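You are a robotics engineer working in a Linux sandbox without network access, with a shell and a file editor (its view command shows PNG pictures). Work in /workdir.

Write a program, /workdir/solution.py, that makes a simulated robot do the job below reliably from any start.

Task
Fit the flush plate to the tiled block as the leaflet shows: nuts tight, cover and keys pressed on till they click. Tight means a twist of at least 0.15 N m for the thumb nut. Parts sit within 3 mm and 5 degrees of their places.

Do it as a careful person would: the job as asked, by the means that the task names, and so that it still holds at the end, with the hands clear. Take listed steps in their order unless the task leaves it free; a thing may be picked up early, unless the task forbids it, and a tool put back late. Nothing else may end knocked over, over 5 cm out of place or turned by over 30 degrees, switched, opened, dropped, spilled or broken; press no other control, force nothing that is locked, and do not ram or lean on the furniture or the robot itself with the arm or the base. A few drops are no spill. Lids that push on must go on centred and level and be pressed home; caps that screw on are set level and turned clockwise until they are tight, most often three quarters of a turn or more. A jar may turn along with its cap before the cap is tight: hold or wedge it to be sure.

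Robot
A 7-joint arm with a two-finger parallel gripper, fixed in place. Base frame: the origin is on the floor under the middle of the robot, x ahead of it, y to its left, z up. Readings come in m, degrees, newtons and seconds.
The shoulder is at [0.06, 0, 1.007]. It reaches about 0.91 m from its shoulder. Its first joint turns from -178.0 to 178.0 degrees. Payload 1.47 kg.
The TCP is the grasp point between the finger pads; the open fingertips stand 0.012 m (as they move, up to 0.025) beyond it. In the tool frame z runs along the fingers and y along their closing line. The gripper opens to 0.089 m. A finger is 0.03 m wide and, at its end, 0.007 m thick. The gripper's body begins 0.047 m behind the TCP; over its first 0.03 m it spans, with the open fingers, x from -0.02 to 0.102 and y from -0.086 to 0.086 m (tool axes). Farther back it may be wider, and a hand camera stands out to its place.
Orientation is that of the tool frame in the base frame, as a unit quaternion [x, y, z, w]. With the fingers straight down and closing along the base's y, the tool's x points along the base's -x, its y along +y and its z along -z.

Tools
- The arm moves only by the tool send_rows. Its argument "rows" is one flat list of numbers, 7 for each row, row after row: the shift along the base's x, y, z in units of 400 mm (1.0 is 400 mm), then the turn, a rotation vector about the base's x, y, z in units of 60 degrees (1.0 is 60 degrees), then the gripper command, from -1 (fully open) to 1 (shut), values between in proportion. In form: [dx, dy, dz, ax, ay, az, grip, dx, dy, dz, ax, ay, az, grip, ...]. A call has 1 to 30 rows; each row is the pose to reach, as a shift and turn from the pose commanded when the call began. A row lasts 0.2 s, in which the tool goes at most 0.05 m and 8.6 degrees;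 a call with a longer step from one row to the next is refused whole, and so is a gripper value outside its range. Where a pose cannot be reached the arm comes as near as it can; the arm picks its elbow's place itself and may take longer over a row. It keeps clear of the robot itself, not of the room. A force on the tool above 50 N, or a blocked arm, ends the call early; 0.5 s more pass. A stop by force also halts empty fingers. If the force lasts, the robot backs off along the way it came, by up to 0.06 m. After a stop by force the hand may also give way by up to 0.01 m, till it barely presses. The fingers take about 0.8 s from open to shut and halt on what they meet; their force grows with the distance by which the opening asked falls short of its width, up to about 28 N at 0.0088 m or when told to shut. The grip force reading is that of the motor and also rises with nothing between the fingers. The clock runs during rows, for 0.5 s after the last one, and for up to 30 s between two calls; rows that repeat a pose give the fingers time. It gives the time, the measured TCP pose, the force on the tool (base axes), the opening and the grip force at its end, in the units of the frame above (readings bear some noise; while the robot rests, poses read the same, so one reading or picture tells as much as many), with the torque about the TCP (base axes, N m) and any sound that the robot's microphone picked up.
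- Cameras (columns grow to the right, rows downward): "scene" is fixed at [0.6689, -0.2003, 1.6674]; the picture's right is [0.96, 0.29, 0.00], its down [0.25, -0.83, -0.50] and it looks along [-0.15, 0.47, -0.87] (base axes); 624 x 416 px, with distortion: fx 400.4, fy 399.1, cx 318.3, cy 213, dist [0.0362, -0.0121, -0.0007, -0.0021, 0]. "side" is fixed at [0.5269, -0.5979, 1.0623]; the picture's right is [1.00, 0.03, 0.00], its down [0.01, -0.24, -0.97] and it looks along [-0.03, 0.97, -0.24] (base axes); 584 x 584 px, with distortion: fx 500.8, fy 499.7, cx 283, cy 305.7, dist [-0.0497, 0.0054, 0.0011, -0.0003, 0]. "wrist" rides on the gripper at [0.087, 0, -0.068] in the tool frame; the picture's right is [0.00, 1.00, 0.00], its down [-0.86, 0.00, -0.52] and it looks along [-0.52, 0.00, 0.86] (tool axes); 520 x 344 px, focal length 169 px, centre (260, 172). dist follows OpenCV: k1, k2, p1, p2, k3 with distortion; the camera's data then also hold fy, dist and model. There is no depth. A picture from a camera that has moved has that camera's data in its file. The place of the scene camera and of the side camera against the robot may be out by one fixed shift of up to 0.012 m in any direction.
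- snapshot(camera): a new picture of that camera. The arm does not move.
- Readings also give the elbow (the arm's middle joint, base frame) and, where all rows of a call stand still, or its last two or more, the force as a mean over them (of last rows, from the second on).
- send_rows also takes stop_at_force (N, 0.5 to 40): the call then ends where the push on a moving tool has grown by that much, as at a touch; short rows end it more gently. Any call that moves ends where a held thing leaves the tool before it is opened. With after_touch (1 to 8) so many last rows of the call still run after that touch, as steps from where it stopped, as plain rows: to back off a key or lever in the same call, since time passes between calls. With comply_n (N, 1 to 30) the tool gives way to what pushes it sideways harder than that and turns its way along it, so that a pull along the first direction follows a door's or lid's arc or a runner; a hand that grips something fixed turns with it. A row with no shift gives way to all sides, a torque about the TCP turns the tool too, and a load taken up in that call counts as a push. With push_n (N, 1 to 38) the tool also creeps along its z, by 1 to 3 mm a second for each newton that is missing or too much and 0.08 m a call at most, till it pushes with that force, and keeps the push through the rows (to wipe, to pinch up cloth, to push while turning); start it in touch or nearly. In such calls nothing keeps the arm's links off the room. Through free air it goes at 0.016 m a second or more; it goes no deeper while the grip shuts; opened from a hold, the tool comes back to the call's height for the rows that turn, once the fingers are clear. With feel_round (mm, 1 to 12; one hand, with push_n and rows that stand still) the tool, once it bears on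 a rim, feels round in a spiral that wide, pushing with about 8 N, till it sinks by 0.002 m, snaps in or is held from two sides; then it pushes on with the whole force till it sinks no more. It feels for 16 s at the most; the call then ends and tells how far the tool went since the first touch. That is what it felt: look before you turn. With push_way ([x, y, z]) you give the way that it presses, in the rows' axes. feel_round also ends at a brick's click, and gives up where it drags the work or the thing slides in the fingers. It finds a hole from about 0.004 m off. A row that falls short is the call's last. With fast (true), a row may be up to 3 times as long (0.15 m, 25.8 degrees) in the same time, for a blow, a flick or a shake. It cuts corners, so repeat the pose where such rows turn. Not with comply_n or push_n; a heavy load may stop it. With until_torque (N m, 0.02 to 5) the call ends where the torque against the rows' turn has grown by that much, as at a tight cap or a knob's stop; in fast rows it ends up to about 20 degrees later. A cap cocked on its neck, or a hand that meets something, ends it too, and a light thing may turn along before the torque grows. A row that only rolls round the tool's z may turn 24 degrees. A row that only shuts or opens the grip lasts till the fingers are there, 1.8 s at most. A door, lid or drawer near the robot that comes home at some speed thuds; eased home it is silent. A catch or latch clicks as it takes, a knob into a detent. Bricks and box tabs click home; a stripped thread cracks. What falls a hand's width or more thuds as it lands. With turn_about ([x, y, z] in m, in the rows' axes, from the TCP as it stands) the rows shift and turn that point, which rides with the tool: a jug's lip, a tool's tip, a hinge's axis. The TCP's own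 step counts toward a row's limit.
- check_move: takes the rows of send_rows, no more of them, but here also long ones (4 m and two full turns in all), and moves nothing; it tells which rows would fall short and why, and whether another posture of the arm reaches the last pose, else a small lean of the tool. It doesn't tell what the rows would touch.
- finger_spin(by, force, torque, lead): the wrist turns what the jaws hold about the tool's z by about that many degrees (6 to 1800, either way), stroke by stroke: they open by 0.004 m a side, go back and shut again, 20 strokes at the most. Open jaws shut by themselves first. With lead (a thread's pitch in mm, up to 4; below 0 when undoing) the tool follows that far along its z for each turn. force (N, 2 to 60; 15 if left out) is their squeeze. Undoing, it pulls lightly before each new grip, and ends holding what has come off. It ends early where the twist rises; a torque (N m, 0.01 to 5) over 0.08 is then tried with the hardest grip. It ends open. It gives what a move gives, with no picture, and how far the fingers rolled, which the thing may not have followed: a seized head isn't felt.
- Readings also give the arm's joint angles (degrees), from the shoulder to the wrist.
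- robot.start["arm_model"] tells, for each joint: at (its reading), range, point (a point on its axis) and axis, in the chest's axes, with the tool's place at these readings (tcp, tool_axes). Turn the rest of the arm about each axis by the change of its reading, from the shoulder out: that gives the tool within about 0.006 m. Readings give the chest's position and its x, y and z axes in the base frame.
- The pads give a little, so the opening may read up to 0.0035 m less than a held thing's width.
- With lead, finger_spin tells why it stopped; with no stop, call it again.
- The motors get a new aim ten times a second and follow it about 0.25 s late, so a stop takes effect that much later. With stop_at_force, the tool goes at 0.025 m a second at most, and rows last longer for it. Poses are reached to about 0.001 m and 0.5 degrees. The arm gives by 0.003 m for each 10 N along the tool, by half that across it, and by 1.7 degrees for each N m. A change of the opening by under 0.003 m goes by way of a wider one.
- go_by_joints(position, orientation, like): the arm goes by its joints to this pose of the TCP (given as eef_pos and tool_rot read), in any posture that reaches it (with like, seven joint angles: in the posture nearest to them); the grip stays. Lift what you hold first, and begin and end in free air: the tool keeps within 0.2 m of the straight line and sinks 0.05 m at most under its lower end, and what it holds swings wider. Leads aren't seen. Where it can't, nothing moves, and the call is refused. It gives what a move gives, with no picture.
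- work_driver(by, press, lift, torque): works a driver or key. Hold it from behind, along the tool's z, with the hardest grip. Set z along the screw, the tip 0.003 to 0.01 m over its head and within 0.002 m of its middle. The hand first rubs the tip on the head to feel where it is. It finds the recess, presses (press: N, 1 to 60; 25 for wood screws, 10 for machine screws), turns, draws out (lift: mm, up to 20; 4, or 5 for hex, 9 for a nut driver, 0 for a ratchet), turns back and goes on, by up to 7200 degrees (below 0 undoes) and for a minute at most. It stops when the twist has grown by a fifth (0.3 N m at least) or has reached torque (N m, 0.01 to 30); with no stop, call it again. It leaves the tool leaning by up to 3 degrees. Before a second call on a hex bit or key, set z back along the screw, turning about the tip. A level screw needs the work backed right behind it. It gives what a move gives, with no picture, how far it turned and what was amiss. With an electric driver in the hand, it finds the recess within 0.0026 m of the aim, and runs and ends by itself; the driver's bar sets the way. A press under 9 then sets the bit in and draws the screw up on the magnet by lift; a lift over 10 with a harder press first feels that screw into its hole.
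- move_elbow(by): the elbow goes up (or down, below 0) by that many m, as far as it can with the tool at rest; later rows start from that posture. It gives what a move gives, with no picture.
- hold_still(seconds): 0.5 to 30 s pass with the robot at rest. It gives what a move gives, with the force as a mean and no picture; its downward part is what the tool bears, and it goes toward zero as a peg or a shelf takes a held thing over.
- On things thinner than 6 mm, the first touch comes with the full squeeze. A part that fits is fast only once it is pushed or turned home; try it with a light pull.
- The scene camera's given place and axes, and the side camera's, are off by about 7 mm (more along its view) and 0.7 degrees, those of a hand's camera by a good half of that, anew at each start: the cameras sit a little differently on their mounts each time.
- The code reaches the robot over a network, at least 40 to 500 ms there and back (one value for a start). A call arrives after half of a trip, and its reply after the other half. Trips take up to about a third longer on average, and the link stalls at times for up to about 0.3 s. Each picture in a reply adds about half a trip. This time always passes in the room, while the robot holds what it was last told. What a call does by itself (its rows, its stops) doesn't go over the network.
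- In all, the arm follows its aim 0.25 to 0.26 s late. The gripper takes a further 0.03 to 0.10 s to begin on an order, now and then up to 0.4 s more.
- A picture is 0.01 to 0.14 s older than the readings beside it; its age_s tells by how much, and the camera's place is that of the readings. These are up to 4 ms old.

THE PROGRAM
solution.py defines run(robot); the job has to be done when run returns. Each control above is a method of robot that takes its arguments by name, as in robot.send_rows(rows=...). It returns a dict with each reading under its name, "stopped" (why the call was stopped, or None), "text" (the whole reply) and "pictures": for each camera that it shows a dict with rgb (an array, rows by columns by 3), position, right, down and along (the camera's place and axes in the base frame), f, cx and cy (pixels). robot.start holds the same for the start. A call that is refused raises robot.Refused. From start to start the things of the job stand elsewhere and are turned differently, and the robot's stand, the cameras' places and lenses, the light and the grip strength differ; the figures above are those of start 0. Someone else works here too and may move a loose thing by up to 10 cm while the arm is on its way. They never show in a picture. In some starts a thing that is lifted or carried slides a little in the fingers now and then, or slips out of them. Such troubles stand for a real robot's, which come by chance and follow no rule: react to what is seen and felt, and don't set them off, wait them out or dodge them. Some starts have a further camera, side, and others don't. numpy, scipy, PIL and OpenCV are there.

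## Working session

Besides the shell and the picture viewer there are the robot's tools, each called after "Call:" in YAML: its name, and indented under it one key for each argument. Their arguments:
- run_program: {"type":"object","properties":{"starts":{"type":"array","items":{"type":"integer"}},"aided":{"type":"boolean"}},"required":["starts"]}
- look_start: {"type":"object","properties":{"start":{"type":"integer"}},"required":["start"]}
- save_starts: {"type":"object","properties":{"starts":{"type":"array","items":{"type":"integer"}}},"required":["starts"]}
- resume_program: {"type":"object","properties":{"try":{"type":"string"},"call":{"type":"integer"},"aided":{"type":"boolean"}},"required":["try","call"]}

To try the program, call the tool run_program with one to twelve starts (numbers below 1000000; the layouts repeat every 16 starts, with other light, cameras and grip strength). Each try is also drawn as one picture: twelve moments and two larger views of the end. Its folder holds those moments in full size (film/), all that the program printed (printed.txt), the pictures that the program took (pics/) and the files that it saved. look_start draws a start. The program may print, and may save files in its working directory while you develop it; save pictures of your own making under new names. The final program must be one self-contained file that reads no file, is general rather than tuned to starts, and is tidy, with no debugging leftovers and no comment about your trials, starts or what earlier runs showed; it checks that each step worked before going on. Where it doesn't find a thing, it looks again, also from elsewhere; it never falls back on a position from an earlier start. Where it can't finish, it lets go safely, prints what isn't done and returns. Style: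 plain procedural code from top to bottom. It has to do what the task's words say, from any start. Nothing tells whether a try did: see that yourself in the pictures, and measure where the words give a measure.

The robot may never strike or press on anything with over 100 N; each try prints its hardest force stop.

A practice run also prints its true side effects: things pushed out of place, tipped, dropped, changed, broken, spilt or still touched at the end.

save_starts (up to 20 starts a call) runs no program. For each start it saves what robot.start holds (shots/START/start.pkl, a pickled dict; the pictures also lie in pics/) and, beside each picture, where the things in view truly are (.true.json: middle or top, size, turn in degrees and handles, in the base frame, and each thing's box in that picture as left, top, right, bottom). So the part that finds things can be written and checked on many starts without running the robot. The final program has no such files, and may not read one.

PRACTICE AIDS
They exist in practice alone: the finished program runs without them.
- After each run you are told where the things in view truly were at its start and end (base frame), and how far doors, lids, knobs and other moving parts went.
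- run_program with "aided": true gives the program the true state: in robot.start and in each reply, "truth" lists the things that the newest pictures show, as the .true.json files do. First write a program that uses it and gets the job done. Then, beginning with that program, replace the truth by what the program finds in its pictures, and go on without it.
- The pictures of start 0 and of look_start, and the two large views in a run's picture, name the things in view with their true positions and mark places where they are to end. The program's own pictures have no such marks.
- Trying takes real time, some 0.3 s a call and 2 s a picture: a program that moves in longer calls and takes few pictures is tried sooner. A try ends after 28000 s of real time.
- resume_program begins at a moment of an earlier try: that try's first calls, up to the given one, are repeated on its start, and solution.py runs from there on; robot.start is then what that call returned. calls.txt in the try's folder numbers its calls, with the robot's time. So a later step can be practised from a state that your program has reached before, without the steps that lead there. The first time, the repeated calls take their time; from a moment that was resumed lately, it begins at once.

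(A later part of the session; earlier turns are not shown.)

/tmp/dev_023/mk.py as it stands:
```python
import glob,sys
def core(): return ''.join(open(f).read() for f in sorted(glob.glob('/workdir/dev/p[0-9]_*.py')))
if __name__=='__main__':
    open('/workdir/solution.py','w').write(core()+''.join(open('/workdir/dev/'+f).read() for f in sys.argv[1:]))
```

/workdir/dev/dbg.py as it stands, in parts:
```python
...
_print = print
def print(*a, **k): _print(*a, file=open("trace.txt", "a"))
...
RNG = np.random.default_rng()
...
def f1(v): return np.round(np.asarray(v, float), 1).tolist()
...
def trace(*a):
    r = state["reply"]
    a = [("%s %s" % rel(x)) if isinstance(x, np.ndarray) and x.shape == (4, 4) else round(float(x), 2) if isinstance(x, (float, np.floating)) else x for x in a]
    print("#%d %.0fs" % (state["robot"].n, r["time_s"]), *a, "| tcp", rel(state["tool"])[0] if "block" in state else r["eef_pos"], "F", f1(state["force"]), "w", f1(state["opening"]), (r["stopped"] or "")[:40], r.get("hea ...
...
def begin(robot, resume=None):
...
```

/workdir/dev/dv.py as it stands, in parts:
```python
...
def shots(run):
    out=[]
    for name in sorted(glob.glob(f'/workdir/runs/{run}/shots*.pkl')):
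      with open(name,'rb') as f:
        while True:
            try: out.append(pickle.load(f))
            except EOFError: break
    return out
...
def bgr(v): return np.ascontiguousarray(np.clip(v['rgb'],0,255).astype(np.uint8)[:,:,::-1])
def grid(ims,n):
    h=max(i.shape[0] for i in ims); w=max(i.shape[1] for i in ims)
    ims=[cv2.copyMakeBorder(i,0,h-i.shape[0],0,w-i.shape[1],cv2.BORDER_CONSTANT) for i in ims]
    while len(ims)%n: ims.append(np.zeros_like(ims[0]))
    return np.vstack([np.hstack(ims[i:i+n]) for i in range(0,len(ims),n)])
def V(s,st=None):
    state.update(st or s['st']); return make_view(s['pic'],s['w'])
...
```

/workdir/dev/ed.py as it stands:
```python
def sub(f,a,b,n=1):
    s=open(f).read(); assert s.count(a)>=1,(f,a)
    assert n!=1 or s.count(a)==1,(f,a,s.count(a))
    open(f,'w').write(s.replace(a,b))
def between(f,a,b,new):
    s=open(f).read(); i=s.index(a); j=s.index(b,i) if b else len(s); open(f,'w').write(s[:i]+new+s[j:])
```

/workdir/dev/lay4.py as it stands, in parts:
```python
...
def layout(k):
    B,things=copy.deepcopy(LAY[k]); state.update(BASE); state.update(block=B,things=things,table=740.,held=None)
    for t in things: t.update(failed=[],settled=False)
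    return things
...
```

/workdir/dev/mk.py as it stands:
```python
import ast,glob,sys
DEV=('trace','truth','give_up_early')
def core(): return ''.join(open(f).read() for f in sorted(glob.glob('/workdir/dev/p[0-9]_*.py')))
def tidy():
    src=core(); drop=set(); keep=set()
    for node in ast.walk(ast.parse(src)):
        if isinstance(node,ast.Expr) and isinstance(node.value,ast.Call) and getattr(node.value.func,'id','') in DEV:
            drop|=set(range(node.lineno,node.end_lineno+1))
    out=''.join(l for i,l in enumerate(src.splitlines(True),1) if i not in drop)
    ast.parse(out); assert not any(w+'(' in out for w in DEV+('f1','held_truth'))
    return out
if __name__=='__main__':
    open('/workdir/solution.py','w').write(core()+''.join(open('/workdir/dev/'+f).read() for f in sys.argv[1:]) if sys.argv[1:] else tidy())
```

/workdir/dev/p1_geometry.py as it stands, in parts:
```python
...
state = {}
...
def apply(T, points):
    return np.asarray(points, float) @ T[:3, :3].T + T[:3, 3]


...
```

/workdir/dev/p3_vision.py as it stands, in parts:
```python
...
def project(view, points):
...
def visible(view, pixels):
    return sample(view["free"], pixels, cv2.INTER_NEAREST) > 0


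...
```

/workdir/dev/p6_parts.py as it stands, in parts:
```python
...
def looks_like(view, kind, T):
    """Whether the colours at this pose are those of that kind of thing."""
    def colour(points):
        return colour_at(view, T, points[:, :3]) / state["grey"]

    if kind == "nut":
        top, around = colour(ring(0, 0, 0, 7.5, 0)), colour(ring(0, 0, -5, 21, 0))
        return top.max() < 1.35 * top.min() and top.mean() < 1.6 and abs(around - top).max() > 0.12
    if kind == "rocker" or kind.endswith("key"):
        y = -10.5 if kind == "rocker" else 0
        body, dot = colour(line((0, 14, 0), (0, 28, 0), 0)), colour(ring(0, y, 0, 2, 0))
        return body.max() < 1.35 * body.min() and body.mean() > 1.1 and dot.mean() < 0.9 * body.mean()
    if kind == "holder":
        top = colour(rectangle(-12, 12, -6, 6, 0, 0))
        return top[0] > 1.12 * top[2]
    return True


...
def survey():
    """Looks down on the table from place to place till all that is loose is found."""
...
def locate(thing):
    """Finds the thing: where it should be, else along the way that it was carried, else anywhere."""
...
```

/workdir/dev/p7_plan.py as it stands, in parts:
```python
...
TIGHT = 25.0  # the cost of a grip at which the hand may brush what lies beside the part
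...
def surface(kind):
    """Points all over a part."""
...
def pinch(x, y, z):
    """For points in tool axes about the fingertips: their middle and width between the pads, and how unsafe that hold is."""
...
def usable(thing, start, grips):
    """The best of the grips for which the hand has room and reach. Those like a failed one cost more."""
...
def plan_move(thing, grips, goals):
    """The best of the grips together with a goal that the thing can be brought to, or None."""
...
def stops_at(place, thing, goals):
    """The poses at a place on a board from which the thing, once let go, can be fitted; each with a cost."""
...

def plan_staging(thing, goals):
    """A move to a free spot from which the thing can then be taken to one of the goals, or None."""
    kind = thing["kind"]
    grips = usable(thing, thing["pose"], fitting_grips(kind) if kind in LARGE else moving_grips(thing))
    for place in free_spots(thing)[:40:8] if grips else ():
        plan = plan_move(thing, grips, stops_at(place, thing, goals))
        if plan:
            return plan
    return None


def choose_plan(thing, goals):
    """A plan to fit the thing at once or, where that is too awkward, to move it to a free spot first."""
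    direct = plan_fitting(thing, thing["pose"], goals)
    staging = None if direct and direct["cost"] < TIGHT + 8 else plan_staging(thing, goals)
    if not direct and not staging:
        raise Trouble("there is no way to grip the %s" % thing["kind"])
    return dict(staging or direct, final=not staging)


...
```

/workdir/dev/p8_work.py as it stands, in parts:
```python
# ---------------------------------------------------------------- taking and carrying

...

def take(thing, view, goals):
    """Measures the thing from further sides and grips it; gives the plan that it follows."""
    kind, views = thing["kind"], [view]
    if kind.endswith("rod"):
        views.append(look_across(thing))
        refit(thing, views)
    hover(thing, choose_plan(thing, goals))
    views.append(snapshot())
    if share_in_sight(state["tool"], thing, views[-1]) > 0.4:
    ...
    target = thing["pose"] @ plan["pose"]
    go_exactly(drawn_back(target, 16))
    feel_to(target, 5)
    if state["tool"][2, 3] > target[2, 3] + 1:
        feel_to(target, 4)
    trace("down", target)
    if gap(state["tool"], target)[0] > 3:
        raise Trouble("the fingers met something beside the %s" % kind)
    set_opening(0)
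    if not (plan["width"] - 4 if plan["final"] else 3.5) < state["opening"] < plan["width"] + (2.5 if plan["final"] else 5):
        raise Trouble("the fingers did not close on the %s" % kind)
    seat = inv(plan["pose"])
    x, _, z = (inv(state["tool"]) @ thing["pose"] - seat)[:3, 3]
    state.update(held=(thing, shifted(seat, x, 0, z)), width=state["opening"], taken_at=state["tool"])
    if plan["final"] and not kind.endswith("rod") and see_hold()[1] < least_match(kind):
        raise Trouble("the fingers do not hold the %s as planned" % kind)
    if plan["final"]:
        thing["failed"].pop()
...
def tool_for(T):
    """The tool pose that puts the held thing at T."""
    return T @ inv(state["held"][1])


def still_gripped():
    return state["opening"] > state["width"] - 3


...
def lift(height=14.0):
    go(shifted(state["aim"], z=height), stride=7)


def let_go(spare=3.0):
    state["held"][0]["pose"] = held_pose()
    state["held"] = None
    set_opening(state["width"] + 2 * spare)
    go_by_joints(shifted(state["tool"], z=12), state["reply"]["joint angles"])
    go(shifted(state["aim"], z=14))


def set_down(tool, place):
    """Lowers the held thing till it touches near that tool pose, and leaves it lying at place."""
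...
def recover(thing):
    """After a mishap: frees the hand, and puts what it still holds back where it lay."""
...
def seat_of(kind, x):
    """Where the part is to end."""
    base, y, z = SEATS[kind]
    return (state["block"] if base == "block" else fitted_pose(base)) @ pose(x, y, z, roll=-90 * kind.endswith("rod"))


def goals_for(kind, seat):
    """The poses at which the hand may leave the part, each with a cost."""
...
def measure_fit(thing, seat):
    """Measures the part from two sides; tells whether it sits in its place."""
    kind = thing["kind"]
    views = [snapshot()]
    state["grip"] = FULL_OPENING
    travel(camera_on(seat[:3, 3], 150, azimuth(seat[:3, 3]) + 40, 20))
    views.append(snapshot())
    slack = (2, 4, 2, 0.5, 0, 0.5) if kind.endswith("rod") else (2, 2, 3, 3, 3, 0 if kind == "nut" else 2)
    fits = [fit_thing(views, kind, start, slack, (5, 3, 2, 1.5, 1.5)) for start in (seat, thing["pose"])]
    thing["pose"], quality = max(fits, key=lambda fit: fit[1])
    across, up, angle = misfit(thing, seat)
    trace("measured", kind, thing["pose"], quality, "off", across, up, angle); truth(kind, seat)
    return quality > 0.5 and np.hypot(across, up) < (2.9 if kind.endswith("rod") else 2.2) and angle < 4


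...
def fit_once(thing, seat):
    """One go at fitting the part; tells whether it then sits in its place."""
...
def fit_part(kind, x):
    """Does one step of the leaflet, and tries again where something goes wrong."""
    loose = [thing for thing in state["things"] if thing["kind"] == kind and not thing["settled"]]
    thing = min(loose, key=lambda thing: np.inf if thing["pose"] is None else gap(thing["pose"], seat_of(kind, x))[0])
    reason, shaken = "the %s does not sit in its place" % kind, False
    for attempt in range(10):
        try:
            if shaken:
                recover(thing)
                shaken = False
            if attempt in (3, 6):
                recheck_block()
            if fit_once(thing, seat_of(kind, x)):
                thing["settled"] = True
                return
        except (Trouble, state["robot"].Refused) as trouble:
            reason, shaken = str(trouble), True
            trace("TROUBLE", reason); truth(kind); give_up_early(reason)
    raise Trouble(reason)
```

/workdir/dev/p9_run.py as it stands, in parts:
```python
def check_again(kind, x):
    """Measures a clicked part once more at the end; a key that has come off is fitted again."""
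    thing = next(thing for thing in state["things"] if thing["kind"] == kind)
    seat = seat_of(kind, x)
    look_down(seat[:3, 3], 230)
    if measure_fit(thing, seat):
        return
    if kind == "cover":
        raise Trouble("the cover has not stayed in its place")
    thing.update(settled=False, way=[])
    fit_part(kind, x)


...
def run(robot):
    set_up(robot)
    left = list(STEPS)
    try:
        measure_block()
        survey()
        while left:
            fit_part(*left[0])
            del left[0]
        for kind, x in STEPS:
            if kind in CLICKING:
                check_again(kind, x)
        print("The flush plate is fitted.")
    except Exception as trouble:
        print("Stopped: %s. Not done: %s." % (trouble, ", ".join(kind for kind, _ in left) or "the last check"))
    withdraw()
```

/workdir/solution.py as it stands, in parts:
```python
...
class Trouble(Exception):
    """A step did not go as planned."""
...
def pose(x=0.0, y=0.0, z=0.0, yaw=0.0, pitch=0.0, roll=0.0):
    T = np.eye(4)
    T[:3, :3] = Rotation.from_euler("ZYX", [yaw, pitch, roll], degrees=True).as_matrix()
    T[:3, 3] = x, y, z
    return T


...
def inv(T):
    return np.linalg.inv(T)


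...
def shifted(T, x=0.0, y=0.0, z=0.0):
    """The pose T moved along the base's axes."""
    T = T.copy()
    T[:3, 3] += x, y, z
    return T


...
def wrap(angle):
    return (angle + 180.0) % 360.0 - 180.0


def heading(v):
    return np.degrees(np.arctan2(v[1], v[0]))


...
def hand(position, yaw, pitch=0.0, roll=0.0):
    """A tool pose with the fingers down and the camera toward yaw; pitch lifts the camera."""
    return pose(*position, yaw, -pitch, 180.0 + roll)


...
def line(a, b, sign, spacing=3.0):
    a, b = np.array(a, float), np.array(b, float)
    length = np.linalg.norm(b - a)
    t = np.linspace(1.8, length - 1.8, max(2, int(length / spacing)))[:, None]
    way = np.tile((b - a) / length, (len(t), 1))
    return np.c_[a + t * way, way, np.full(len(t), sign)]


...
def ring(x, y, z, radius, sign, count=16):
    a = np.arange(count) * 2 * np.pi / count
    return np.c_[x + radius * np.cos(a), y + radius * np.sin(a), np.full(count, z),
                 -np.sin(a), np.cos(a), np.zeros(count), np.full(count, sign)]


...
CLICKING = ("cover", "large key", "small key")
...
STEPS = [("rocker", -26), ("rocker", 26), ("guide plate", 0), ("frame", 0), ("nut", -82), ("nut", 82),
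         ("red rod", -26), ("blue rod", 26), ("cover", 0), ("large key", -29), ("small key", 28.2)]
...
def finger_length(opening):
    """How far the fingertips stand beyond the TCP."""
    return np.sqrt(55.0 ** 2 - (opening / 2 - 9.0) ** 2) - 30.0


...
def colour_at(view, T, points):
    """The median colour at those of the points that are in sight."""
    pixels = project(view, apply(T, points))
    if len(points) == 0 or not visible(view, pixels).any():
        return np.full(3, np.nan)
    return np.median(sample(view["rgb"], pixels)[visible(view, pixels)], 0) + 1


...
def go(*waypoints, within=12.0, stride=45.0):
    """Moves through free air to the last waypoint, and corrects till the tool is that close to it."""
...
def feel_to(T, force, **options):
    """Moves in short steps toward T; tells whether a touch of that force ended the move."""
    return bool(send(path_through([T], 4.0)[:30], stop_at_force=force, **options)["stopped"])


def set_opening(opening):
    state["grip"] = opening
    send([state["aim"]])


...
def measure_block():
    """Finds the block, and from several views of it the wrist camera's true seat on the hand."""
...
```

```bash
cd /workdir/dev; rm -f /tmp/a.png; cat > t34.py <<'E'
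from dv import *
S=shots('028_start77'); ims=[]
for s in S:
    if s['n']>300:
        v=V(s); P=apply(state['block'],(-40,-193,-35)); c=project(v,P[None])[0]; d=np.linalg.norm(v['camera'][:3,3]-P)
        if 40<c[0]<480 and 40<c[1]<300 and visible(v,c[None,None])[0,0] and len(ims)<4 and d<330:
            R=40; z=4; M=np.array([[z,0,R*z-z*c[0]],[0,z,R*z-z*c[1]]]); ims.append(cv2.warpAffine(bgr(v),M,(2*R*z,2*R*z),flags=cv2.INTER_CUBIC)); print(s['n'],d)
s=[s for s in S if s['n']==305][0]; v=V(s); ims.append(bgr(v)[:320,100:420])
s=[s for s in S if s['n']==290][0]; v=V(s); ims.append(bgr(v)[:320,100:420])
cv2.imwrite('/tmp/a.png',grid(ims,3))
E
OMP_NUM_THREADS=1 python3 t34.py
```

```text
332 279.89182830794323
363 282.52676146011
386 281.81829095811986
402 321.1349868707733
```

View /tmp/a.png

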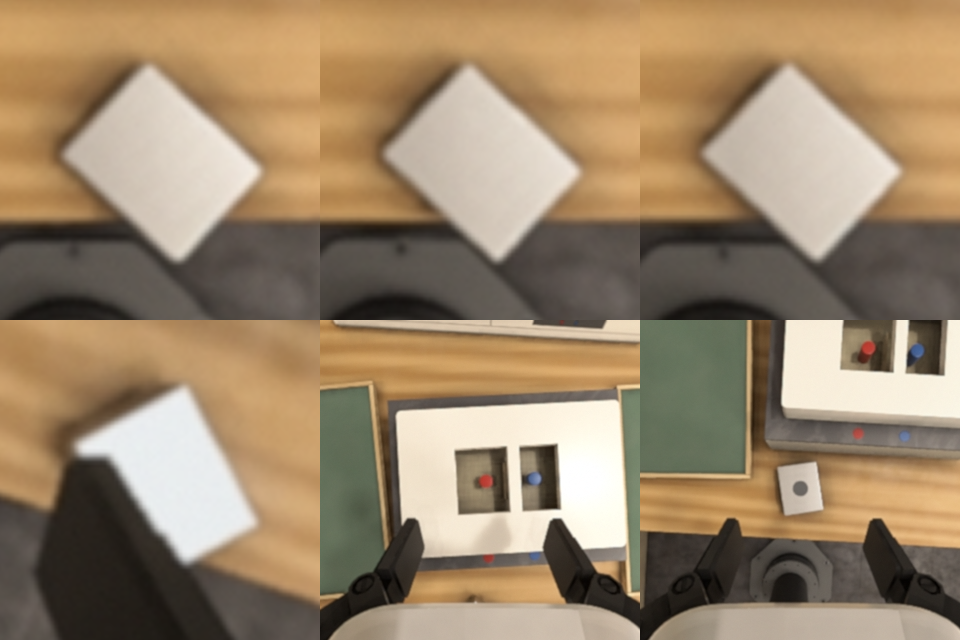

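```bash
cd /workdir/dev; python3 - <<'E'
from ed import *
# A: fitted parts take their seat's height and level
sub('p8_work.py','''            if fit_once(thing, seat_of(kind, x)):
                thing["settled"] = True
                return
''','''            seat = seat_of(kind, x)
            if fit_once(thing, seat):
                level = pose(*thing["pose"][:2, 3], seat[2, 3], heading(thing["pose"][:, 0]))
                return thing.update(settled=True, pose=seat if kind.endswith("rod") else level)
''')
sub('p8_work.py','for attempt in range(10):','for attempt in range(16):')
sub('p8_work.py','if attempt in (3, 6):','if attempt % 4 == 3:')
sub('p8_work.py','return quality > 0.5 and np.hypot(across, up) < (2.9 if kind.endswith("rod") else 2.2) and angle < 4',
 'return quality > 0.5 and np.hypot(across, max(up, -up / 2)) < (2.9 if kind.endswith("rod") else 2.2) and angle < 4')
# B: no last check
between('p9_run.py','def check_again','# ------------','')
sub('p9_run.py','''        for kind, x in STEPS:
            if kind in CLICKING:
                check_again(kind, x)
''','')
sub('p9_run.py','''", ".join(kind for kind, _ in left) or "the last check"))''','''", ".join(kind for kind, _ in left)))''')
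# C: staging only where it helps
sub('p7_plan.py','''def plan_staging(thing, goals):
    """A move to a free spot from which the thing can then be taken to one of the goals, or None."""''','''def plan_staging(thing, goals, limit):
    """A move to a free spot from which the thing can then be fitted at less than that cost, or None."""''')
sub('p7_plan.py','plan = plan_move(thing, grips, stops_at(place, thing, goals))','plan = plan_move(thing, grips, [stop for stop in stops_at(place, thing, goals) if stop[1] < limit])')
sub('p7_plan.py','''    staging = None if direct and direct["cost"] < TIGHT + 8 else plan_staging(thing, goals)
''','''    cost = direct["cost"] if direct else np.inf
    staging = plan_staging(thing, goals, cost - 10) if cost > TIGHT + 8 else None
''')
# D: a key's dot is grey
sub('p6_parts.py','''        return body.max() < 1.35 * body.min() and body.mean() > 1.1 and dot.mean() < 0.9 * body.mean()
''','''        grey = all(part.max() < 1.35 * part.min() for part in ([body] if kind == "rocker" else [body, dot]))
        return grey and body.mean() > 1.1 and dot.mean() < 0.9 * body.mean()
''')
sub('p8_work.py','''    set_opening(0)
    if not (plan''','''    close_on(plan)
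    if not (plan''')
sub('p8_work.py','''def take(thing, view, goals):''','''def close_on(plan):
    set_opening(0)


def take(thing, view, goals):''')
E
cat > t35.py <<'E'
from dv import *
for run in glob.glob('/workdir/runs/028*')+glob.glob('/workdir/runs/024*'):
    S=shots(run.split('/')[-1]); out=[]
    for s in S:
        if s['tag'] in ('large key','small key') and s['w']>85:
            v=V(s); t=[t for t in state['things'] if t['kind']==s['tag']][0]
            if t['pose'] is None: continue
            d=colour_at(v,t['pose'],ring(0,0,0,2,0)[:,:3])/state['grey']; b=colour_at(v,t['pose'],line((0,14,0),(0,28,0),0)[:,:3])/state['grey']
            if len(out)<5: out.append('%.2f/%.2f/%.2f'%(d.max()/d.min(),d.mean()/b.mean(),b.mean()))
    if out: print(run[-11:],*out)
E
OMP_NUM_THREADS=1 python3 t35.py
cat > x10.py <<'E'
# grip experiment: marginal grips on a nut and a rod lying free on a board
def candidates(thing, n=4000):
    T = thing["pose"]; points = surface(thing["kind"]) @ T[:3, :3].T; out = []
    for _ in range(n):
        yaw = heading(T[:, 0]) + (RNG.uniform(0, 360) if RNG.random() < 0.6 else RNG.choice([0, 90, 180, 270]) + RNG.normal(0, 8))
        pitch, roll = [(0, 0), (0, 0), (18, 0), (-18, 0), (36, 0), (0, 15), (0, -15), (0, 7), (0, -7)][RNG.integers(9)]
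        axes = hand(T[:3, 3], yaw, pitch, roll); x, y, z = (points @ axes[:3, :3]).T
        aside = RNG.uniform(x.min() - 10, x.max() + 10); depth = RNG.choice([2.5, 3.5, 4.5, 5.5, 7, 9, 11])
        if not (abs(x - aside) < 13).any(): continue
        tip = z[abs(x - aside) < 13].min() + depth
        middle, width, risk = pinch(x - aside, y, z - tip)
        if 5 < width < 76 and risk < 22:
            out.append({"pose": inv(T) @ axes @ pose(aside, middle, tip - finger_length(width)), "width": round(width), "cost": 0, "risk": risk + 20 / depth,
                        "par": f1([wrap(yaw - heading(T[:, 0])), pitch, roll, aside, depth])})
    return out
_choose = choose_plan
def choose_plan(thing, goals):
    if not state.get("forced"): return _choose(thing, goals)
    if state["forced"] is True:
        lo, hi = [(0, 7), (7, 10), (10, 13), (13, 16), (16, 25)][RNG.integers(5)]
        for g in candidates(thing):
            if lo <= g["risk"] < hi:
                u = usable(dict(thing, failed=[]) if False else thing, thing["pose"], [g])
                if u and u[0]["cost"] < TIGHT: state["forced"] = dict(u[0], final=False, goal=thing["pose"]); break
        else: raise Trouble("no candidate")
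    return state["forced"]
def close_on(plan):
    state["before"] = (state["tool"], [t["pose"] for t in state["things"] if t is state["subject"]][0])
    if state.get("gentle"):
        width = plan["width"]
        while True:
            set_opening(max(0, width - 4)); width = state["opening"]
            if state["grip"] == 0 or width - state["grip"] > 2: break
    else:
        set_opening(0)
    state["closed"] = state["opening"]
def run(robot):
    begin(robot); res = []
    try:
        trace("block q", measure_block()); survey()
        for kind in ("nut", RNG.choice(["red rod", "blue rod"])):
            thing = min([t for t in state["things"] if t["kind"] == kind], key=lambda t: np.linalg.norm(t["pose"][:2, 3])); state.update(tag=kind, subject=thing, forced=None, gentle=False)
            seat = state["block"] @ (pose(26, 0, 7, roll=-90) if "rod" in kind else pose(82, 0, 15)); goals = goals_for(kind, seat); home = None; n = 0
            for trial in range(26):
                try:
                    state.update(forced=None, closed=None, gentle=False); thing["failed"] = []
                    view = locate(thing)
                    if home is None or np.linalg.norm(thing["pose"][:2, 3] - home[:2]) > 45:
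                        state["forced"] = plan_staging(thing, goals, np.inf); plan = take(thing, view, goals)
                        set_down(tool_for(plan["goal"]), plan["goal"]); home = plan["goal"][:3, 3]; continue
                    state.update(forced=True, gentle=RNG.random() < 0.5); ok = False
                    try:
                        plan = take(thing, view, goals); lift(); go(shifted(state["aim"], 20, 0, 0), shifted(state["aim"], z=0.1), stride=10); ok = still_gripped()
                    finally:
                        if state["closed"] is not None:
                            p = state["forced"]; rec = dict(kind=kind, ok=ok, gentle=state["gentle"], closed=state["closed"], after=state["opening"], tool=state["before"][0], thing=state["before"][1], plan=p)
                            pickle.dump(rec, open("grips.pkl", "ab")); res.append(int(ok)); trace("GRIP", ok, state["gentle"], p["risk"], p["par"], p["width"], state["closed"])
                    feel_to(shifted(state["taken_at"], z=-1), 3); T = thing["pose"]; let_go(); thing["pose"] = T
                except (Trouble, state["robot"].Refused) as e:
                    trace("TROUBLE", str(e))
                    if "not found" in str(e): break
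                    try: recover(thing)
                    except (Trouble, state["robot"].Refused): state["held"] = None
                if len(res) >= (19 if kind == "nut" else 40): break
    except Exception:
        print(traceback.format_exc()[-900:]); _print("CRASH", traceback.format_exc()[-200:])
    _print(sum(res), len(res))
E
python3 mk.py dbg.py x10.py; python3 -c "
import ast;ast.parse(open('/workdir/solution.py').read())"
```

```text
028_start79 1.04/0.56/2.20 1.03/0.57/1.51 1.03/0.42/2.09 1.03/0.56/2.15 1.03/0.45/1.97
028_start77 1.04/0.54/1.79 1.34/0.89/1.24 2.36/0.67/1.15 2.16/0.73/1.28 2.24/0.65/1.14
028_start78 1.03/0.51/1.96 1.03/0.52/1.57 1.04/0.60/1.51 1.82/0.92/1.39 1.01/0.49/1.51
028_start76 1.02/0.52/1.62 1.02/0.41/1.87 1.02/0.60/1.87 1.02/0.43/1.80 1.02/0.47/1.84
028_start67 1.01/0.55/2.07 1.01/0.50/1.54 1.02/0.59/2.09 1.03/0.57/1.60 1.03/0.56/1.72
028_start88 1.02/0.58/1.49 1.01/0.42/1.62 1.04/0.58/1.52 1.02/0.45/1.53 1.01/0.43/2.17
024_start42 1.03/0.52/2.08 1.02/0.55/1.47 1.03/0.56/2.32 1.04/0.60/1.39 1.03/0.45/1.93
024_start37 1.04/0.65/1.88 1.01/0.49/1.55 1.03/0.54/1.61 1.03/0.54/1.73 1.02/0.53/1.87
024_start44 1.02/0.44/1.73 1.02/0.48/1.41 1.02/0.56/2.00 1.02/0.39/1.91 1.01/0.47/2.06
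024_start41 1.03/0.58/1.50 1.01/0.43/1.84 1.02/0.63/2.01 1.01/0.48/1.91 1.01/0.52/1.97
024_start34 1.04/0.51/2.15 1.02/0.45/1.72 1.04/0.49/2.40 1.01/0.37/2.03 1.04/0.48/2.16
024_start36 1.04/0.55/2.07 1.02/0.54/1.73 1.05/0.52/2.20 1.04/0.59/1.63 1.04/0.49/2.09
```

Call:
run_program:
  starts: [65,71,74,75,70,73,68,66]
  aided: true

```text
start 65: the program ran to its end; ended at 114 s after 44 calls; force stops 0; side effects: none; picture: runs/029_start65/film.png
truly, at the start (base frame, m): rocker middle [0.319, 0.096, 0.748], turned -179.0 degrees; push rod middle [0.381, -0.4, 0.753], turned -8.0 degrees; rocker middle [0.349, -0.029, 0.748], turned -7.0 degrees; push rod middle [0.297, -0.569, 0.747], turned -79.0 degrees; guide plate middle [0.393, 0.24, 0.754], turned -88.0 degrees; mounting frame middle [0.538, 0.187, 0.753], turned -88.0 degrees; thumb nut middle [0.297, -0.365, 0.745], turned 27.0 degrees; thumb nut middle [0.377, -0.359, 0.751], turned 20.0 degrees; cover plate middle [0.53, -0.4, 0.758], turned -90.0 degrees; large flush key middle [0.334, -0.196, 0.748], turned -35.0 degrees; small flush key middle [0.546, -0.594, 0.748], turned -113.0 degrees; tiled block middle [0.49, -0.105, 0.769], turned -90.0 degrees; flush plate leaflet middle [0.79, -0.159, 0.873], turned -95.0 degrees; rocker board middle [0.476, 0.185, 0.744], turned -88.0 degrees; key board middle [0.47, -0.4, 0.758], turned -90.0 degrees
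truly, at the end (base frame, m): rocker middle [0.319, 0.096, 0.748], turned -179.0 degrees; push rod middle [0.381, -0.4, 0.753], turned -8.0 degrees; rocker middle [0.349, -0.029, 0.748], turned -7.0 degrees; push rod middle [0.297, -0.569, 0.747], turned -79.0 degrees; guide plate middle [0.393, 0.24, 0.754], turned -88.0 degrees; mounting frame middle [0.538, 0.187, 0.753], turned -88.0 degrees; thumb nut middle [0.297, -0.365, 0.745], turned 27.0 degrees; thumb nut middle [0.377, -0.359, 0.751], turned 20.0 degrees; cover plate middle [0.53, -0.4, 0.758], turned -90.0 degrees; large flush key middle [0.334, -0.196, 0.748], turned -35.0 degrees; small flush key middle [0.546, -0.594, 0.748], turned -113.0 degrees; key board middle [0.47, -0.4, 0.758], turned -90.0 degrees; tiled block middle [0.49, -0.105, 0.769], turned -90.0 degrees; marble sample middle [0.628, -0.401, 0.496], turned -87.0 degrees; teal mailer right front ear middle [0.568, -0.187, 0.483], turned to -0.0 degrees (shut 90.0, open 0.0)
truly, parts that move: teal mailer front wall turns from 90 (shut) to 0 (open) degrees: 0 at the start, 0 to 0 on the way, 0 at the end; teal mailer right front ear turns from 90 (shut) to 0 (open) degrees: -0 at the start, -0 to -0 on the way, -0 at the end; teal mailer left front ear turns from 90 (shut) to 0 (open) degrees: -0 at the start, -0 to -0 on the way, -0 at the end
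CRASH "], f1(hand_angles(inv(state["block"]) @ thing["pose"] @ plan["pose"])), f1(apply(plan["pose"], (0, 0, finger_length(plan["width"])))), plan["goal"])
                  ~~~~^^^^^^^^^
KeyError: 'final'

0 0

start 71: the program ran to its end; ended at 59 s after 26 calls; force stops 0; side effects: none; picture: runs/029_start71/film.png
truly, at the start (base frame, m): rocker middle [0.235, 0.316, 0.748], turned -123.0 degrees; push rod middle [0.539, 0.003, 0.747], turned 9.0 degrees; rocker middle [0.34, 0.266, 0.748], turned 158.0 degrees; push rod middle [0.627, -0.078, 0.747], turned 45.0 degrees; guide plate middle [0.186, 0.524, 0.754], turned -46.0 degrees; mounting frame middle [0.329, 0.581, 0.753], turned -46.0 degrees; thumb nut middle [0.719, -0.13, 0.745], turned -130.0 degrees; thumb nut middle [0.884, 0.016, 0.745], turned -24.0 degrees; cover plate middle [0.728, 0.163, 0.758], turned -45.0 degrees; large flush key middle [0.592, 0.087, 0.754], turned 137.0 degrees; small flush key middle [0.457, 0.168, 0.748], turned 39.0 degrees; key board middle [0.686, 0.12, 0.758], turned -45.0 degrees; tiled block middle [0.491, 0.343, 0.769], turned -45.0 degrees
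truly, at the end (base frame, m): rocker middle [0.235, 0.316, 0.748], turned -123.0 degrees; push rod middle [0.539, 0.003, 0.747], turned 9.0 degrees; rocker middle [0.34, 0.266, 0.748], turned 158.0 degrees; push rod middle [0.627, -0.078, 0.747], turned 45.0 degrees; guide plate middle [0.186, 0.524, 0.754], turned -46.0 degrees; mounting frame middle [0.329, 0.581, 0.753], turned -46.0 degrees; thumb nut middle [0.719, -0.13, 0.745], turned -130.0 degrees; thumb nut middle [0.884, 0.016, 0.745], turned -24.0 degrees; cover plate middle [0.728, 0.163, 0.758], turned -45.0 degrees; large flush key middle [0.592, 0.087, 0.754], turned 137.0 degrees; small flush key middle [0.457, 0.168, 0.748], turned 39.0 degrees; key board middle [0.686, 0.12, 0.758], turned -45.0 degrees; blue pyjama top middle [1.006, 0.088, 0.769], its own corners (two of the hem, then the upper outer ends) [[1.055, 0.108, 0.742], [1.004, 0.065, 0.741], [0.961, 0.013, 0.741], [1.026, 0.16, 0.741]], the middle of its top edge [0.957, 0.059, 0.762], 20% lying open; lacquer sample middle [0.853, 0.176, 0.496], turned -48.0 degrees
truly, parts that move: teal mailer front wall turns from 90 (shut) to 0 (open) degrees: 0 at the start, 0 to 0 on the way, 0 at the end; teal mailer right front ear turns from 90 (shut) to 0 (open) degrees: -0 at the start, -0 to -0 on the way, -0 at the end
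CRASH "], f1(hand_angles(inv(state["block"]) @ thing["pose"] @ plan["pose"])), f1(apply(plan["pose"], (0, 0, finger_length(plan["width"])))), plan["goal"])
                  ~~~~^^^^^^^^^
KeyError: 'final'

0 0

start 74: the program ran to its end; ended at 56 s after 26 calls; force stops 0; side effects: none; picture: runs/029_start74/film.png
truly, at the start (base frame, m): rocker middle [0.28, 0.252, 0.748], turned -3.0 degrees; push rod middle [0.688, -0.13, 0.747], turned 124.0 degrees; rocker middle [0.087, 0.393, 0.748], turned -144.0 degrees; push rod middle [0.552, -0.015, 0.753], turned 121.0 degrees; guide plate middle [0.153, 0.489, 0.754], turned -46.0 degrees; mounting frame middle [0.296, 0.546, 0.753], turned -46.0 degrees; thumb nut middle [0.64, -0.16, 0.745], turned 69.0 degrees; thumb nut middle [0.612, -0.046, 0.751], turned -9.0 degrees; cover plate middle [0.693, 0.127, 0.758], turned -45.0 degrees; large flush key middle [0.528, 0.087, 0.754], turned -45.0 degrees; small flush key middle [0.806, -0.112, 0.748], turned 21.0 degrees; tiled block middle [0.456, 0.308, 0.769], turned -45.0 degrees; key board middle [0.651, 0.085, 0.758], turned -45.0 degrees
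truly, at the end (base frame, m): rocker middle [0.28, 0.252, 0.748], turned -3.0 degrees; push rod middle [0.688, -0.13, 0.747], turned 124.0 degrees; rocker middle [0.087, 0.393, 0.748], turned -144.0 degrees; push rod middle [0.552, -0.015, 0.753], turned 121.0 degrees; guide plate middle [0.153, 0.489, 0.754], turned -46.0 degrees; mounting frame middle [0.296, 0.546, 0.753], turned -46.0 degrees; thumb nut middle [0.64, -0.16, 0.745], turned 69.0 degrees; thumb nut middle [0.612, -0.046, 0.751], turned -9.0 degrees; cover plate middle [0.693, 0.127, 0.758], turned -45.0 degrees; large flush key middle [0.528, 0.087, 0.754], turned -45.0 degrees; small flush key middle [0.806, -0.112, 0.748], turned 21.0 degrees; key board middle [0.651, 0.085, 0.758], turned -45.0 degrees; blue pyjama top middle [0.971, 0.052, 0.769], its own corners (two of the hem, then the upper outer ends) [[1.019, 0.072, 0.742], [0.969, 0.03, 0.741], [0.925, -0.023, 0.741], [0.99, 0.125, 0.741]], the middle of its top edge [0.922, 0.024, 0.762], 20% lying open; tiled block middle [0.456, 0.308, 0.769], turned -45.0 degrees
CRASH "], f1(hand_angles(inv(state["block"]) @ thing["pose"] @ plan["pose"])), f1(apply(plan["pose"], (0, 0, finger_length(plan["width"])))), plan["goal"])
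                  ~~~~^^^^^^^^^
KeyError: 'final'

0 0

start 75: the program ran to its end; ended at 70 s after 36 calls; force stops 0; side effects: none; picture: runs/029_start75/film.png
truly, at the start (base frame, m): rocker middle [0.188, 0.334, 0.748], turned -134.0 degrees; push rod middle [0.522, -0.042, 0.747], turned 112.0 degrees; rocker middle [0.291, 0.241, 0.748], turned -100.0 degrees; push rod middle [0.625, 0.321, 0.756], turned -29.0 degrees; guide plate middle [0.105, 0.531, 0.754], turned -47.0 degrees; mounting frame middle [0.25, 0.585, 0.753], turned -47.0 degrees; thumb nut middle [0.727, -0.026, 0.745], turned -131.0 degrees; thumb nut middle [0.661, -0.149, 0.745], turned -133.0 degrees; cover plate middle [0.658, 0.163, 0.758], turned -45.0 degrees; large flush key middle [0.718, -0.11, 0.748], turned 148.0 degrees; small flush key middle [0.393, 0.169, 0.748], turned 41.0 degrees; rocker board middle [0.204, 0.543, 0.744], turned -47.0 degrees; tiled block middle [0.421, 0.343, 0.769], turned -45.0 degrees
truly, at the end (base frame, m): rocker middle [0.188, 0.334, 0.748], turned -134.0 degrees; push rod middle [0.522, -0.042, 0.747], turned 112.0 degrees; rocker middle [0.291, 0.241, 0.748], turned -100.0 degrees; push rod middle [0.625, 0.321, 0.756], turned -29.0 degrees; guide plate middle [0.105, 0.531, 0.754], turned -47.0 degrees; mounting frame middle [0.25, 0.585, 0.753], turned -47.0 degrees; thumb nut middle [0.727, -0.026, 0.745], turned -131.0 degrees; thumb nut middle [0.743, -0.199, 0.745], turned -134.0 degrees; cover plate middle [0.658, 0.163, 0.758], turned -45.0 degrees; large flush key middle [0.718, -0.11, 0.748], turned 148.0 degrees; small flush key middle [0.393, 0.169, 0.748], turned 41.0 degrees; key board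 middle [0.615, 0.12, 0.758], turned -45.0 degrees; blue pyjama top middle [0.936, 0.088, 0.769], its own corners (two of the hem, then the upper outer ends) [[0.984, 0.108, 0.742], [0.934, 0.065, 0.741], [0.89, 0.013, 0.741], [0.955, 0.16, 0.741]], the middle of its top edge [0.887, 0.059, 0.762], 20% lying open
CRASH "], f1(hand_angles(inv(state["block"]) @ thing["pose"] @ plan["pose"])), f1(apply(plan["pose"], (0, 0, finger_length(plan["width"])))), plan["goal"])
                  ~~~~^^^^^^^^^
KeyError: 'final'

0 0

start 70: the program ran to its end; ended at 56 s after 24 calls; force stops 0; side effects: none; picture: runs/029_start70/film.png
truly, at the start (base frame, m): rocker middle [0.306, 0.364, 0.748], turned 34.0 degrees; push rod middle [0.566, 0.038, 0.747], turned -136.0 degrees; rocker middle [0.306, 0.501, 0.754], turned -31.0 degrees; push rod middle [0.521, 0.141, 0.75], turned -71.0 degrees; guide plate middle [0.18, 0.609, 0.754], turned -50.0 degrees; mounting frame middle [0.327, 0.657, 0.753], turned -50.0 degrees; thumb nut middle [0.681, -0.063, 0.745], turned -129.0 degrees; thumb nut middle [0.813, 0.029, 0.745], turned -172.0 degrees; cover plate middle [0.728, 0.233, 0.758], turned -45.0 degrees; large flush key middle [0.412, 0.271, 0.748], turned 170.0 degrees; small flush key middle [0.617, 0.139, 0.754], turned -45.0 degrees; tiled block middle [0.491, 0.414, 0.769], turned -45.0 degrees; key board middle [0.686, 0.191, 0.758], turned -45.0 degrees
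truly, at the end (base frame, m): rocker middle [0.306, 0.364, 0.748], turned 34.0 degrees; push rod middle [0.566, 0.038, 0.747], turned -136.0 degrees; rocker middle [0.306, 0.501, 0.754], turned -31.0 degrees; push rod middle [0.521, 0.141, 0.75], turned -71.0 degrees; guide plate middle [0.18, 0.609, 0.754], turned -50.0 degrees; mounting frame middle [0.327, 0.657, 0.753], turned -50.0 degrees; thumb nut middle [0.681, -0.063, 0.745], turned -129.0 degrees; thumb nut middle [0.813, 0.029, 0.745], turned -172.0 degrees; cover plate middle [0.728, 0.233, 0.758], turned -45.0 degrees; large flush key middle [0.412, 0.271, 0.748], turned 170.0 degrees; small flush key middle [0.617, 0.139, 0.754], turned -45.0 degrees; key board middle [0.686, 0.191, 0.758], turned -45.0 degrees; blue pyjama top middle [1.006, 0.158, 0.769], its own corners (two of the hem, then the upper outer ends) [[1.055, 0.178, 0.742], [1.004, 0.136, 0.741], [0.961, 0.083, 0.741], [1.026, 0.231, 0.741]], the middle of its top edge [0.957, 0.13, 0.762], 20% lying open
truly, parts that move: teal mailer front wall turns from 90 (shut) to 0 (open) degrees: 0 at the start, 0 to 0 on the way, 0 at the end; teal mailer right front ear turns from 90 (shut) to 0 (open) degrees: -0 at the start, -0 to -0 on the way, -0 at the end
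CRASH "], f1(hand_angles(inv(state["block"]) @ thing["pose"] @ plan["pose"])), f1(apply(plan["pose"], (0, 0, finger_length(plan["width"])))), plan["goal"])
                  ~~~~^^^^^^^^^
KeyError: 'final'

0 0

start 73: the program ran to its end; ended at 57 s after 26 calls; force stops 0; side effects: none; picture: runs/029_start73/film.png
truly, at the start (base frame, m): rocker middle [0.156, 0.488, 0.748], turned -132.0 degrees; push rod middle [0.704, 0.063, 0.753], turned 59.0 degrees; rocker middle [0.392, 0.294, 0.748], turned 117.0 degrees; push rod middle [0.586, 0.104, 0.756], turned -14.0 degrees; guide plate middle [0.195, 0.574, 0.754], turned -45.0 degrees; mounting frame middle [0.337, 0.634, 0.753], turned -45.0 degrees; thumb nut middle [0.59, 0.054, 0.745], turned 105.0 degrees; thumb nut middle [0.613, 0.009, 0.745], turned -176.0 degrees; cover plate middle [0.764, 0.198, 0.758], turned -45.0 degrees; large flush key middle [0.461, 0.221, 0.748], turned 97.0 degrees; small flush key middle [0.769, -0.07, 0.748], turned 56.0 degrees; tiled block middle [0.527, 0.378, 0.769], turned -45.0 degrees; key board middle [0.721, 0.156, 0.758], turned -45.0 degrees
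truly, at the end (base frame, m): rocker middle [0.156, 0.488, 0.748], turned -132.0 degrees; push rod middle [0.704, 0.063, 0.753], turned 59.0 degrees; rocker middle [0.392, 0.294, 0.748], turned 117.0 degrees; push rod middle [0.586, 0.104, 0.756], turned -14.0 degrees; guide plate middle [0.195, 0.574, 0.754], turned -45.0 degrees; mounting frame middle [0.337, 0.634, 0.753], turned -45.0 degrees; thumb nut middle [0.59, 0.054, 0.745], turned 105.0 degrees; thumb nut middle [0.613, 0.009, 0.745], turned -176.0 degrees; cover plate middle [0.764, 0.198, 0.758], turned -45.0 degrees; large flush key middle [0.461, 0.221, 0.748], turned 97.0 degrees; small flush key middle [0.769, -0.07, 0.748], turned 56.0 degrees; key board middle [0.721, 0.156, 0.758], turned -45.0 degrees; tiled block middle [0.527, 0.378, 0.769], turned -45.0 degrees
truly, parts that move: teal mailer front wall turns from 90 (shut) to 0 (open) degrees: 0 at the start, 0 to 0 on the way, 0 at the end; teal mailer right front ear turns from 90 (shut) to 0 (open) degrees: -0 at the start, -0 to -0 on the way, -0 at the end
CRASH "], f1(hand_angles(inv(state["block"]) @ thing["pose"] @ plan["pose"])), f1(apply(plan["pose"], (0, 0, finger_length(plan["width"])))), plan["goal"])
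                  ~~~~^^^^^^^^^
KeyError: 'final'

0 0

start 68: the program ran to its end; ended at 51 s after 26 calls; force stops 0; side effects: none; picture: runs/029_start68/film.png
truly, at the start (base frame, m): rocker middle [0.266, 0.402, 0.754], turned -46.0 degrees; push rod middle [0.785, -0.089, 0.747], turned 14.0 degrees; rocker middle [0.43, 0.176, 0.748], turned -11.0 degrees; push rod middle [0.696, -0.012, 0.753], turned 38.0 degrees; guide plate middle [0.191, 0.479, 0.754], turned -46.0 degrees; mounting frame middle [0.335, 0.536, 0.753], turned -46.0 degrees; thumb nut middle [0.533, 0.017, 0.745], turned -136.0 degrees; thumb nut middle [0.823, -0.024, 0.745], turned 43.0 degrees; cover plate middle [0.764, 0.127, 0.758], turned -45.0 degrees; large flush key middle [0.503, 0.11, 0.748], turned -56.0 degrees; small flush key middle [0.653, 0.033, 0.754], turned -45.0 degrees
truly, at the end (base frame, m): rocker middle [0.266, 0.402, 0.754], turned -46.0 degrees; push rod middle [0.785, -0.089, 0.747], turned 14.0 degrees; rocker middle [0.43, 0.176, 0.748], turned -11.0 degrees; push rod middle [0.696, -0.012, 0.753], turned 38.0 degrees; guide plate middle [0.191, 0.479, 0.754], turned -46.0 degrees; mounting frame middle [0.335, 0.536, 0.753], turned -46.0 degrees; thumb nut middle [0.533, 0.017, 0.745], turned -136.0 degrees; thumb nut middle [0.823, -0.024, 0.745], turned 43.0 degrees; cover plate middle [0.764, 0.127, 0.758], turned -45.0 degrees; large flush key middle [0.503, 0.11, 0.748], turned -56.0 degrees; small flush key middle [0.653, 0.033, 0.754], turned -45.0 degrees; key board middle [0.721, 0.085, 0.758], turned -45.0 degrees; tiled block middle [0.527, 0.308, 0.769], turned -45.0 degrees
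CRASH "], f1(hand_angles(inv(state["block"]) @ thing["pose"] @ plan["pose"])), f1(apply(plan["pose"], (0, 0, finger_length(plan["width"])))), plan["goal"])
                  ~~~~^^^^^^^^^
KeyError: 'final'

0 0

start 66: the program ran to its end; ended at 61 s after 24 calls; force stops 0; side effects: none; picture: runs/029_start66/film.png
truly, at the start (base frame, m): rocker middle [0.145, 0.494, 0.748], turned 10.0 degrees; push rod middle [0.593, 0.12, 0.753], turned 169.0 degrees; rocker middle [0.272, 0.431, 0.748], turned 86.0 degrees; push rod middle [0.494, 0.122, 0.747], turned 115.0 degrees; guide plate middle [0.117, 0.645, 0.754], turned -45.0 degrees; mounting frame middle [0.259, 0.704, 0.753], turned -45.0 degrees; thumb nut middle [0.398, 0.234, 0.745], turned 176.0 degrees; thumb nut middle [0.57, 0.084, 0.745], turned -67.0 degrees; cover plate middle [0.693, 0.269, 0.758], turned -45.0 degrees; large flush key middle [0.528, 0.228, 0.754], turned -45.0 degrees; small flush key middle [0.582, 0.175, 0.754], turned -45.0 degrees; key board middle [0.651, 0.226, 0.758], turned -45.0 degrees
truly, at the end (base frame, m): rocker middle [0.145, 0.494, 0.748], turned 10.0 degrees; push rod middle [0.593, 0.12, 0.753], turned 169.0 degrees; rocker middle [0.272, 0.431, 0.748], turned 86.0 degrees; push rod middle [0.494, 0.122, 0.747], turned 115.0 degrees; guide plate middle [0.117, 0.645, 0.754], turned -45.0 degrees; mounting frame middle [0.259, 0.704, 0.753], turned -45.0 degrees; thumb nut middle [0.398, 0.234, 0.745], turned 176.0 degrees; thumb nut middle [0.57, 0.084, 0.745], turned -67.0 degrees; cover plate middle [0.693, 0.269, 0.758], turned -45.0 degrees; large flush key middle [0.528, 0.228, 0.754], turned -45.0 degrees; small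 flush key middle [0.582, 0.175, 0.754], turned -45.0 degrees; tiled block middle [0.456, 0.449, 0.769], turned -45.0 degrees; key board middle [0.651, 0.226, 0.758], turned -45.0 degrees
CRASH "], f1(hand_angles(inv(state["block"]) @ thing["pose"] @ plan["pose"])), f1(apply(plan["pose"], (0, 0, finger_length(plan["width"])))), plan["goal"])
                  ~~~~^^^^^^^^^
KeyError: 'final'

0 0
```

```bash
cd /workdir/dev; python3 - <<'E'
from ed import *
sub('x10.py','state["forced"] = plan_staging(thing, goals, np.inf);','state["forced"] = dict(plan_staging(thing, goals, np.inf), final=False);')
sub('p6_parts.py','''        grey = all(part.max() < 1.35 * part.min() for part in ([body] if kind == "rocker" else [body, dot]))
        return grey and body.mean() > 1.1 and dot.mean() < 0.9 * body.mean()
''','''        marked = dot.mean() < 0.9 * body.mean() if kind == "rocker" else dot.max() < min(1.2 * dot.min(), 0.8 * body.mean())
        return marked and body.max() < 1.35 * body.min() and body.mean() > 1.1
''')
E
cat > t36.py <<'E'
from lay4 import *
import dv
src=open('x10.py').read(); dv.RNG=np.random.default_rng(); exec(src,dv.__dict__)
things=layout(1); th=[t for t in things if t['kind']=='red rod'][0]; th['pose']=state['block']@pose(-230,-100,-33.2,30)
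for i in range(4):
    state['forced']=True; t=time.time(); p=dv.choose_plan(th,None); print(p['par'],p['risk'],p['cost'],p.keys() if i==0 else '',time.time()-t)
E
OMP_NUM_THREADS=1 python3 t36.py; python3 mk.py dbg.py x10.py
```

```text
[-14.6, 18.0, 0.0, 16.9, 5.5] 15.79255925801846 4.089829096397631 dict_keys(['pose', 'width', 'cost', 'risk', 'par', 'spare', 'final', 'goal']) 0.47634029388427734
[33.1, 0.0, 0.0, 6.4, 11.0] 7.049443963007086 3.2837511902487564  0.47698140144348145
[0.0, 0.0, 15.0, -6.5, 5.5] 6.267636527715839 3.822637725700228  0.46930527687072754
[100.9, 0.0, 0.0, 40.5, 3.5] 13.1458170070606 3.0438913076023706  0.4795510768890381
```

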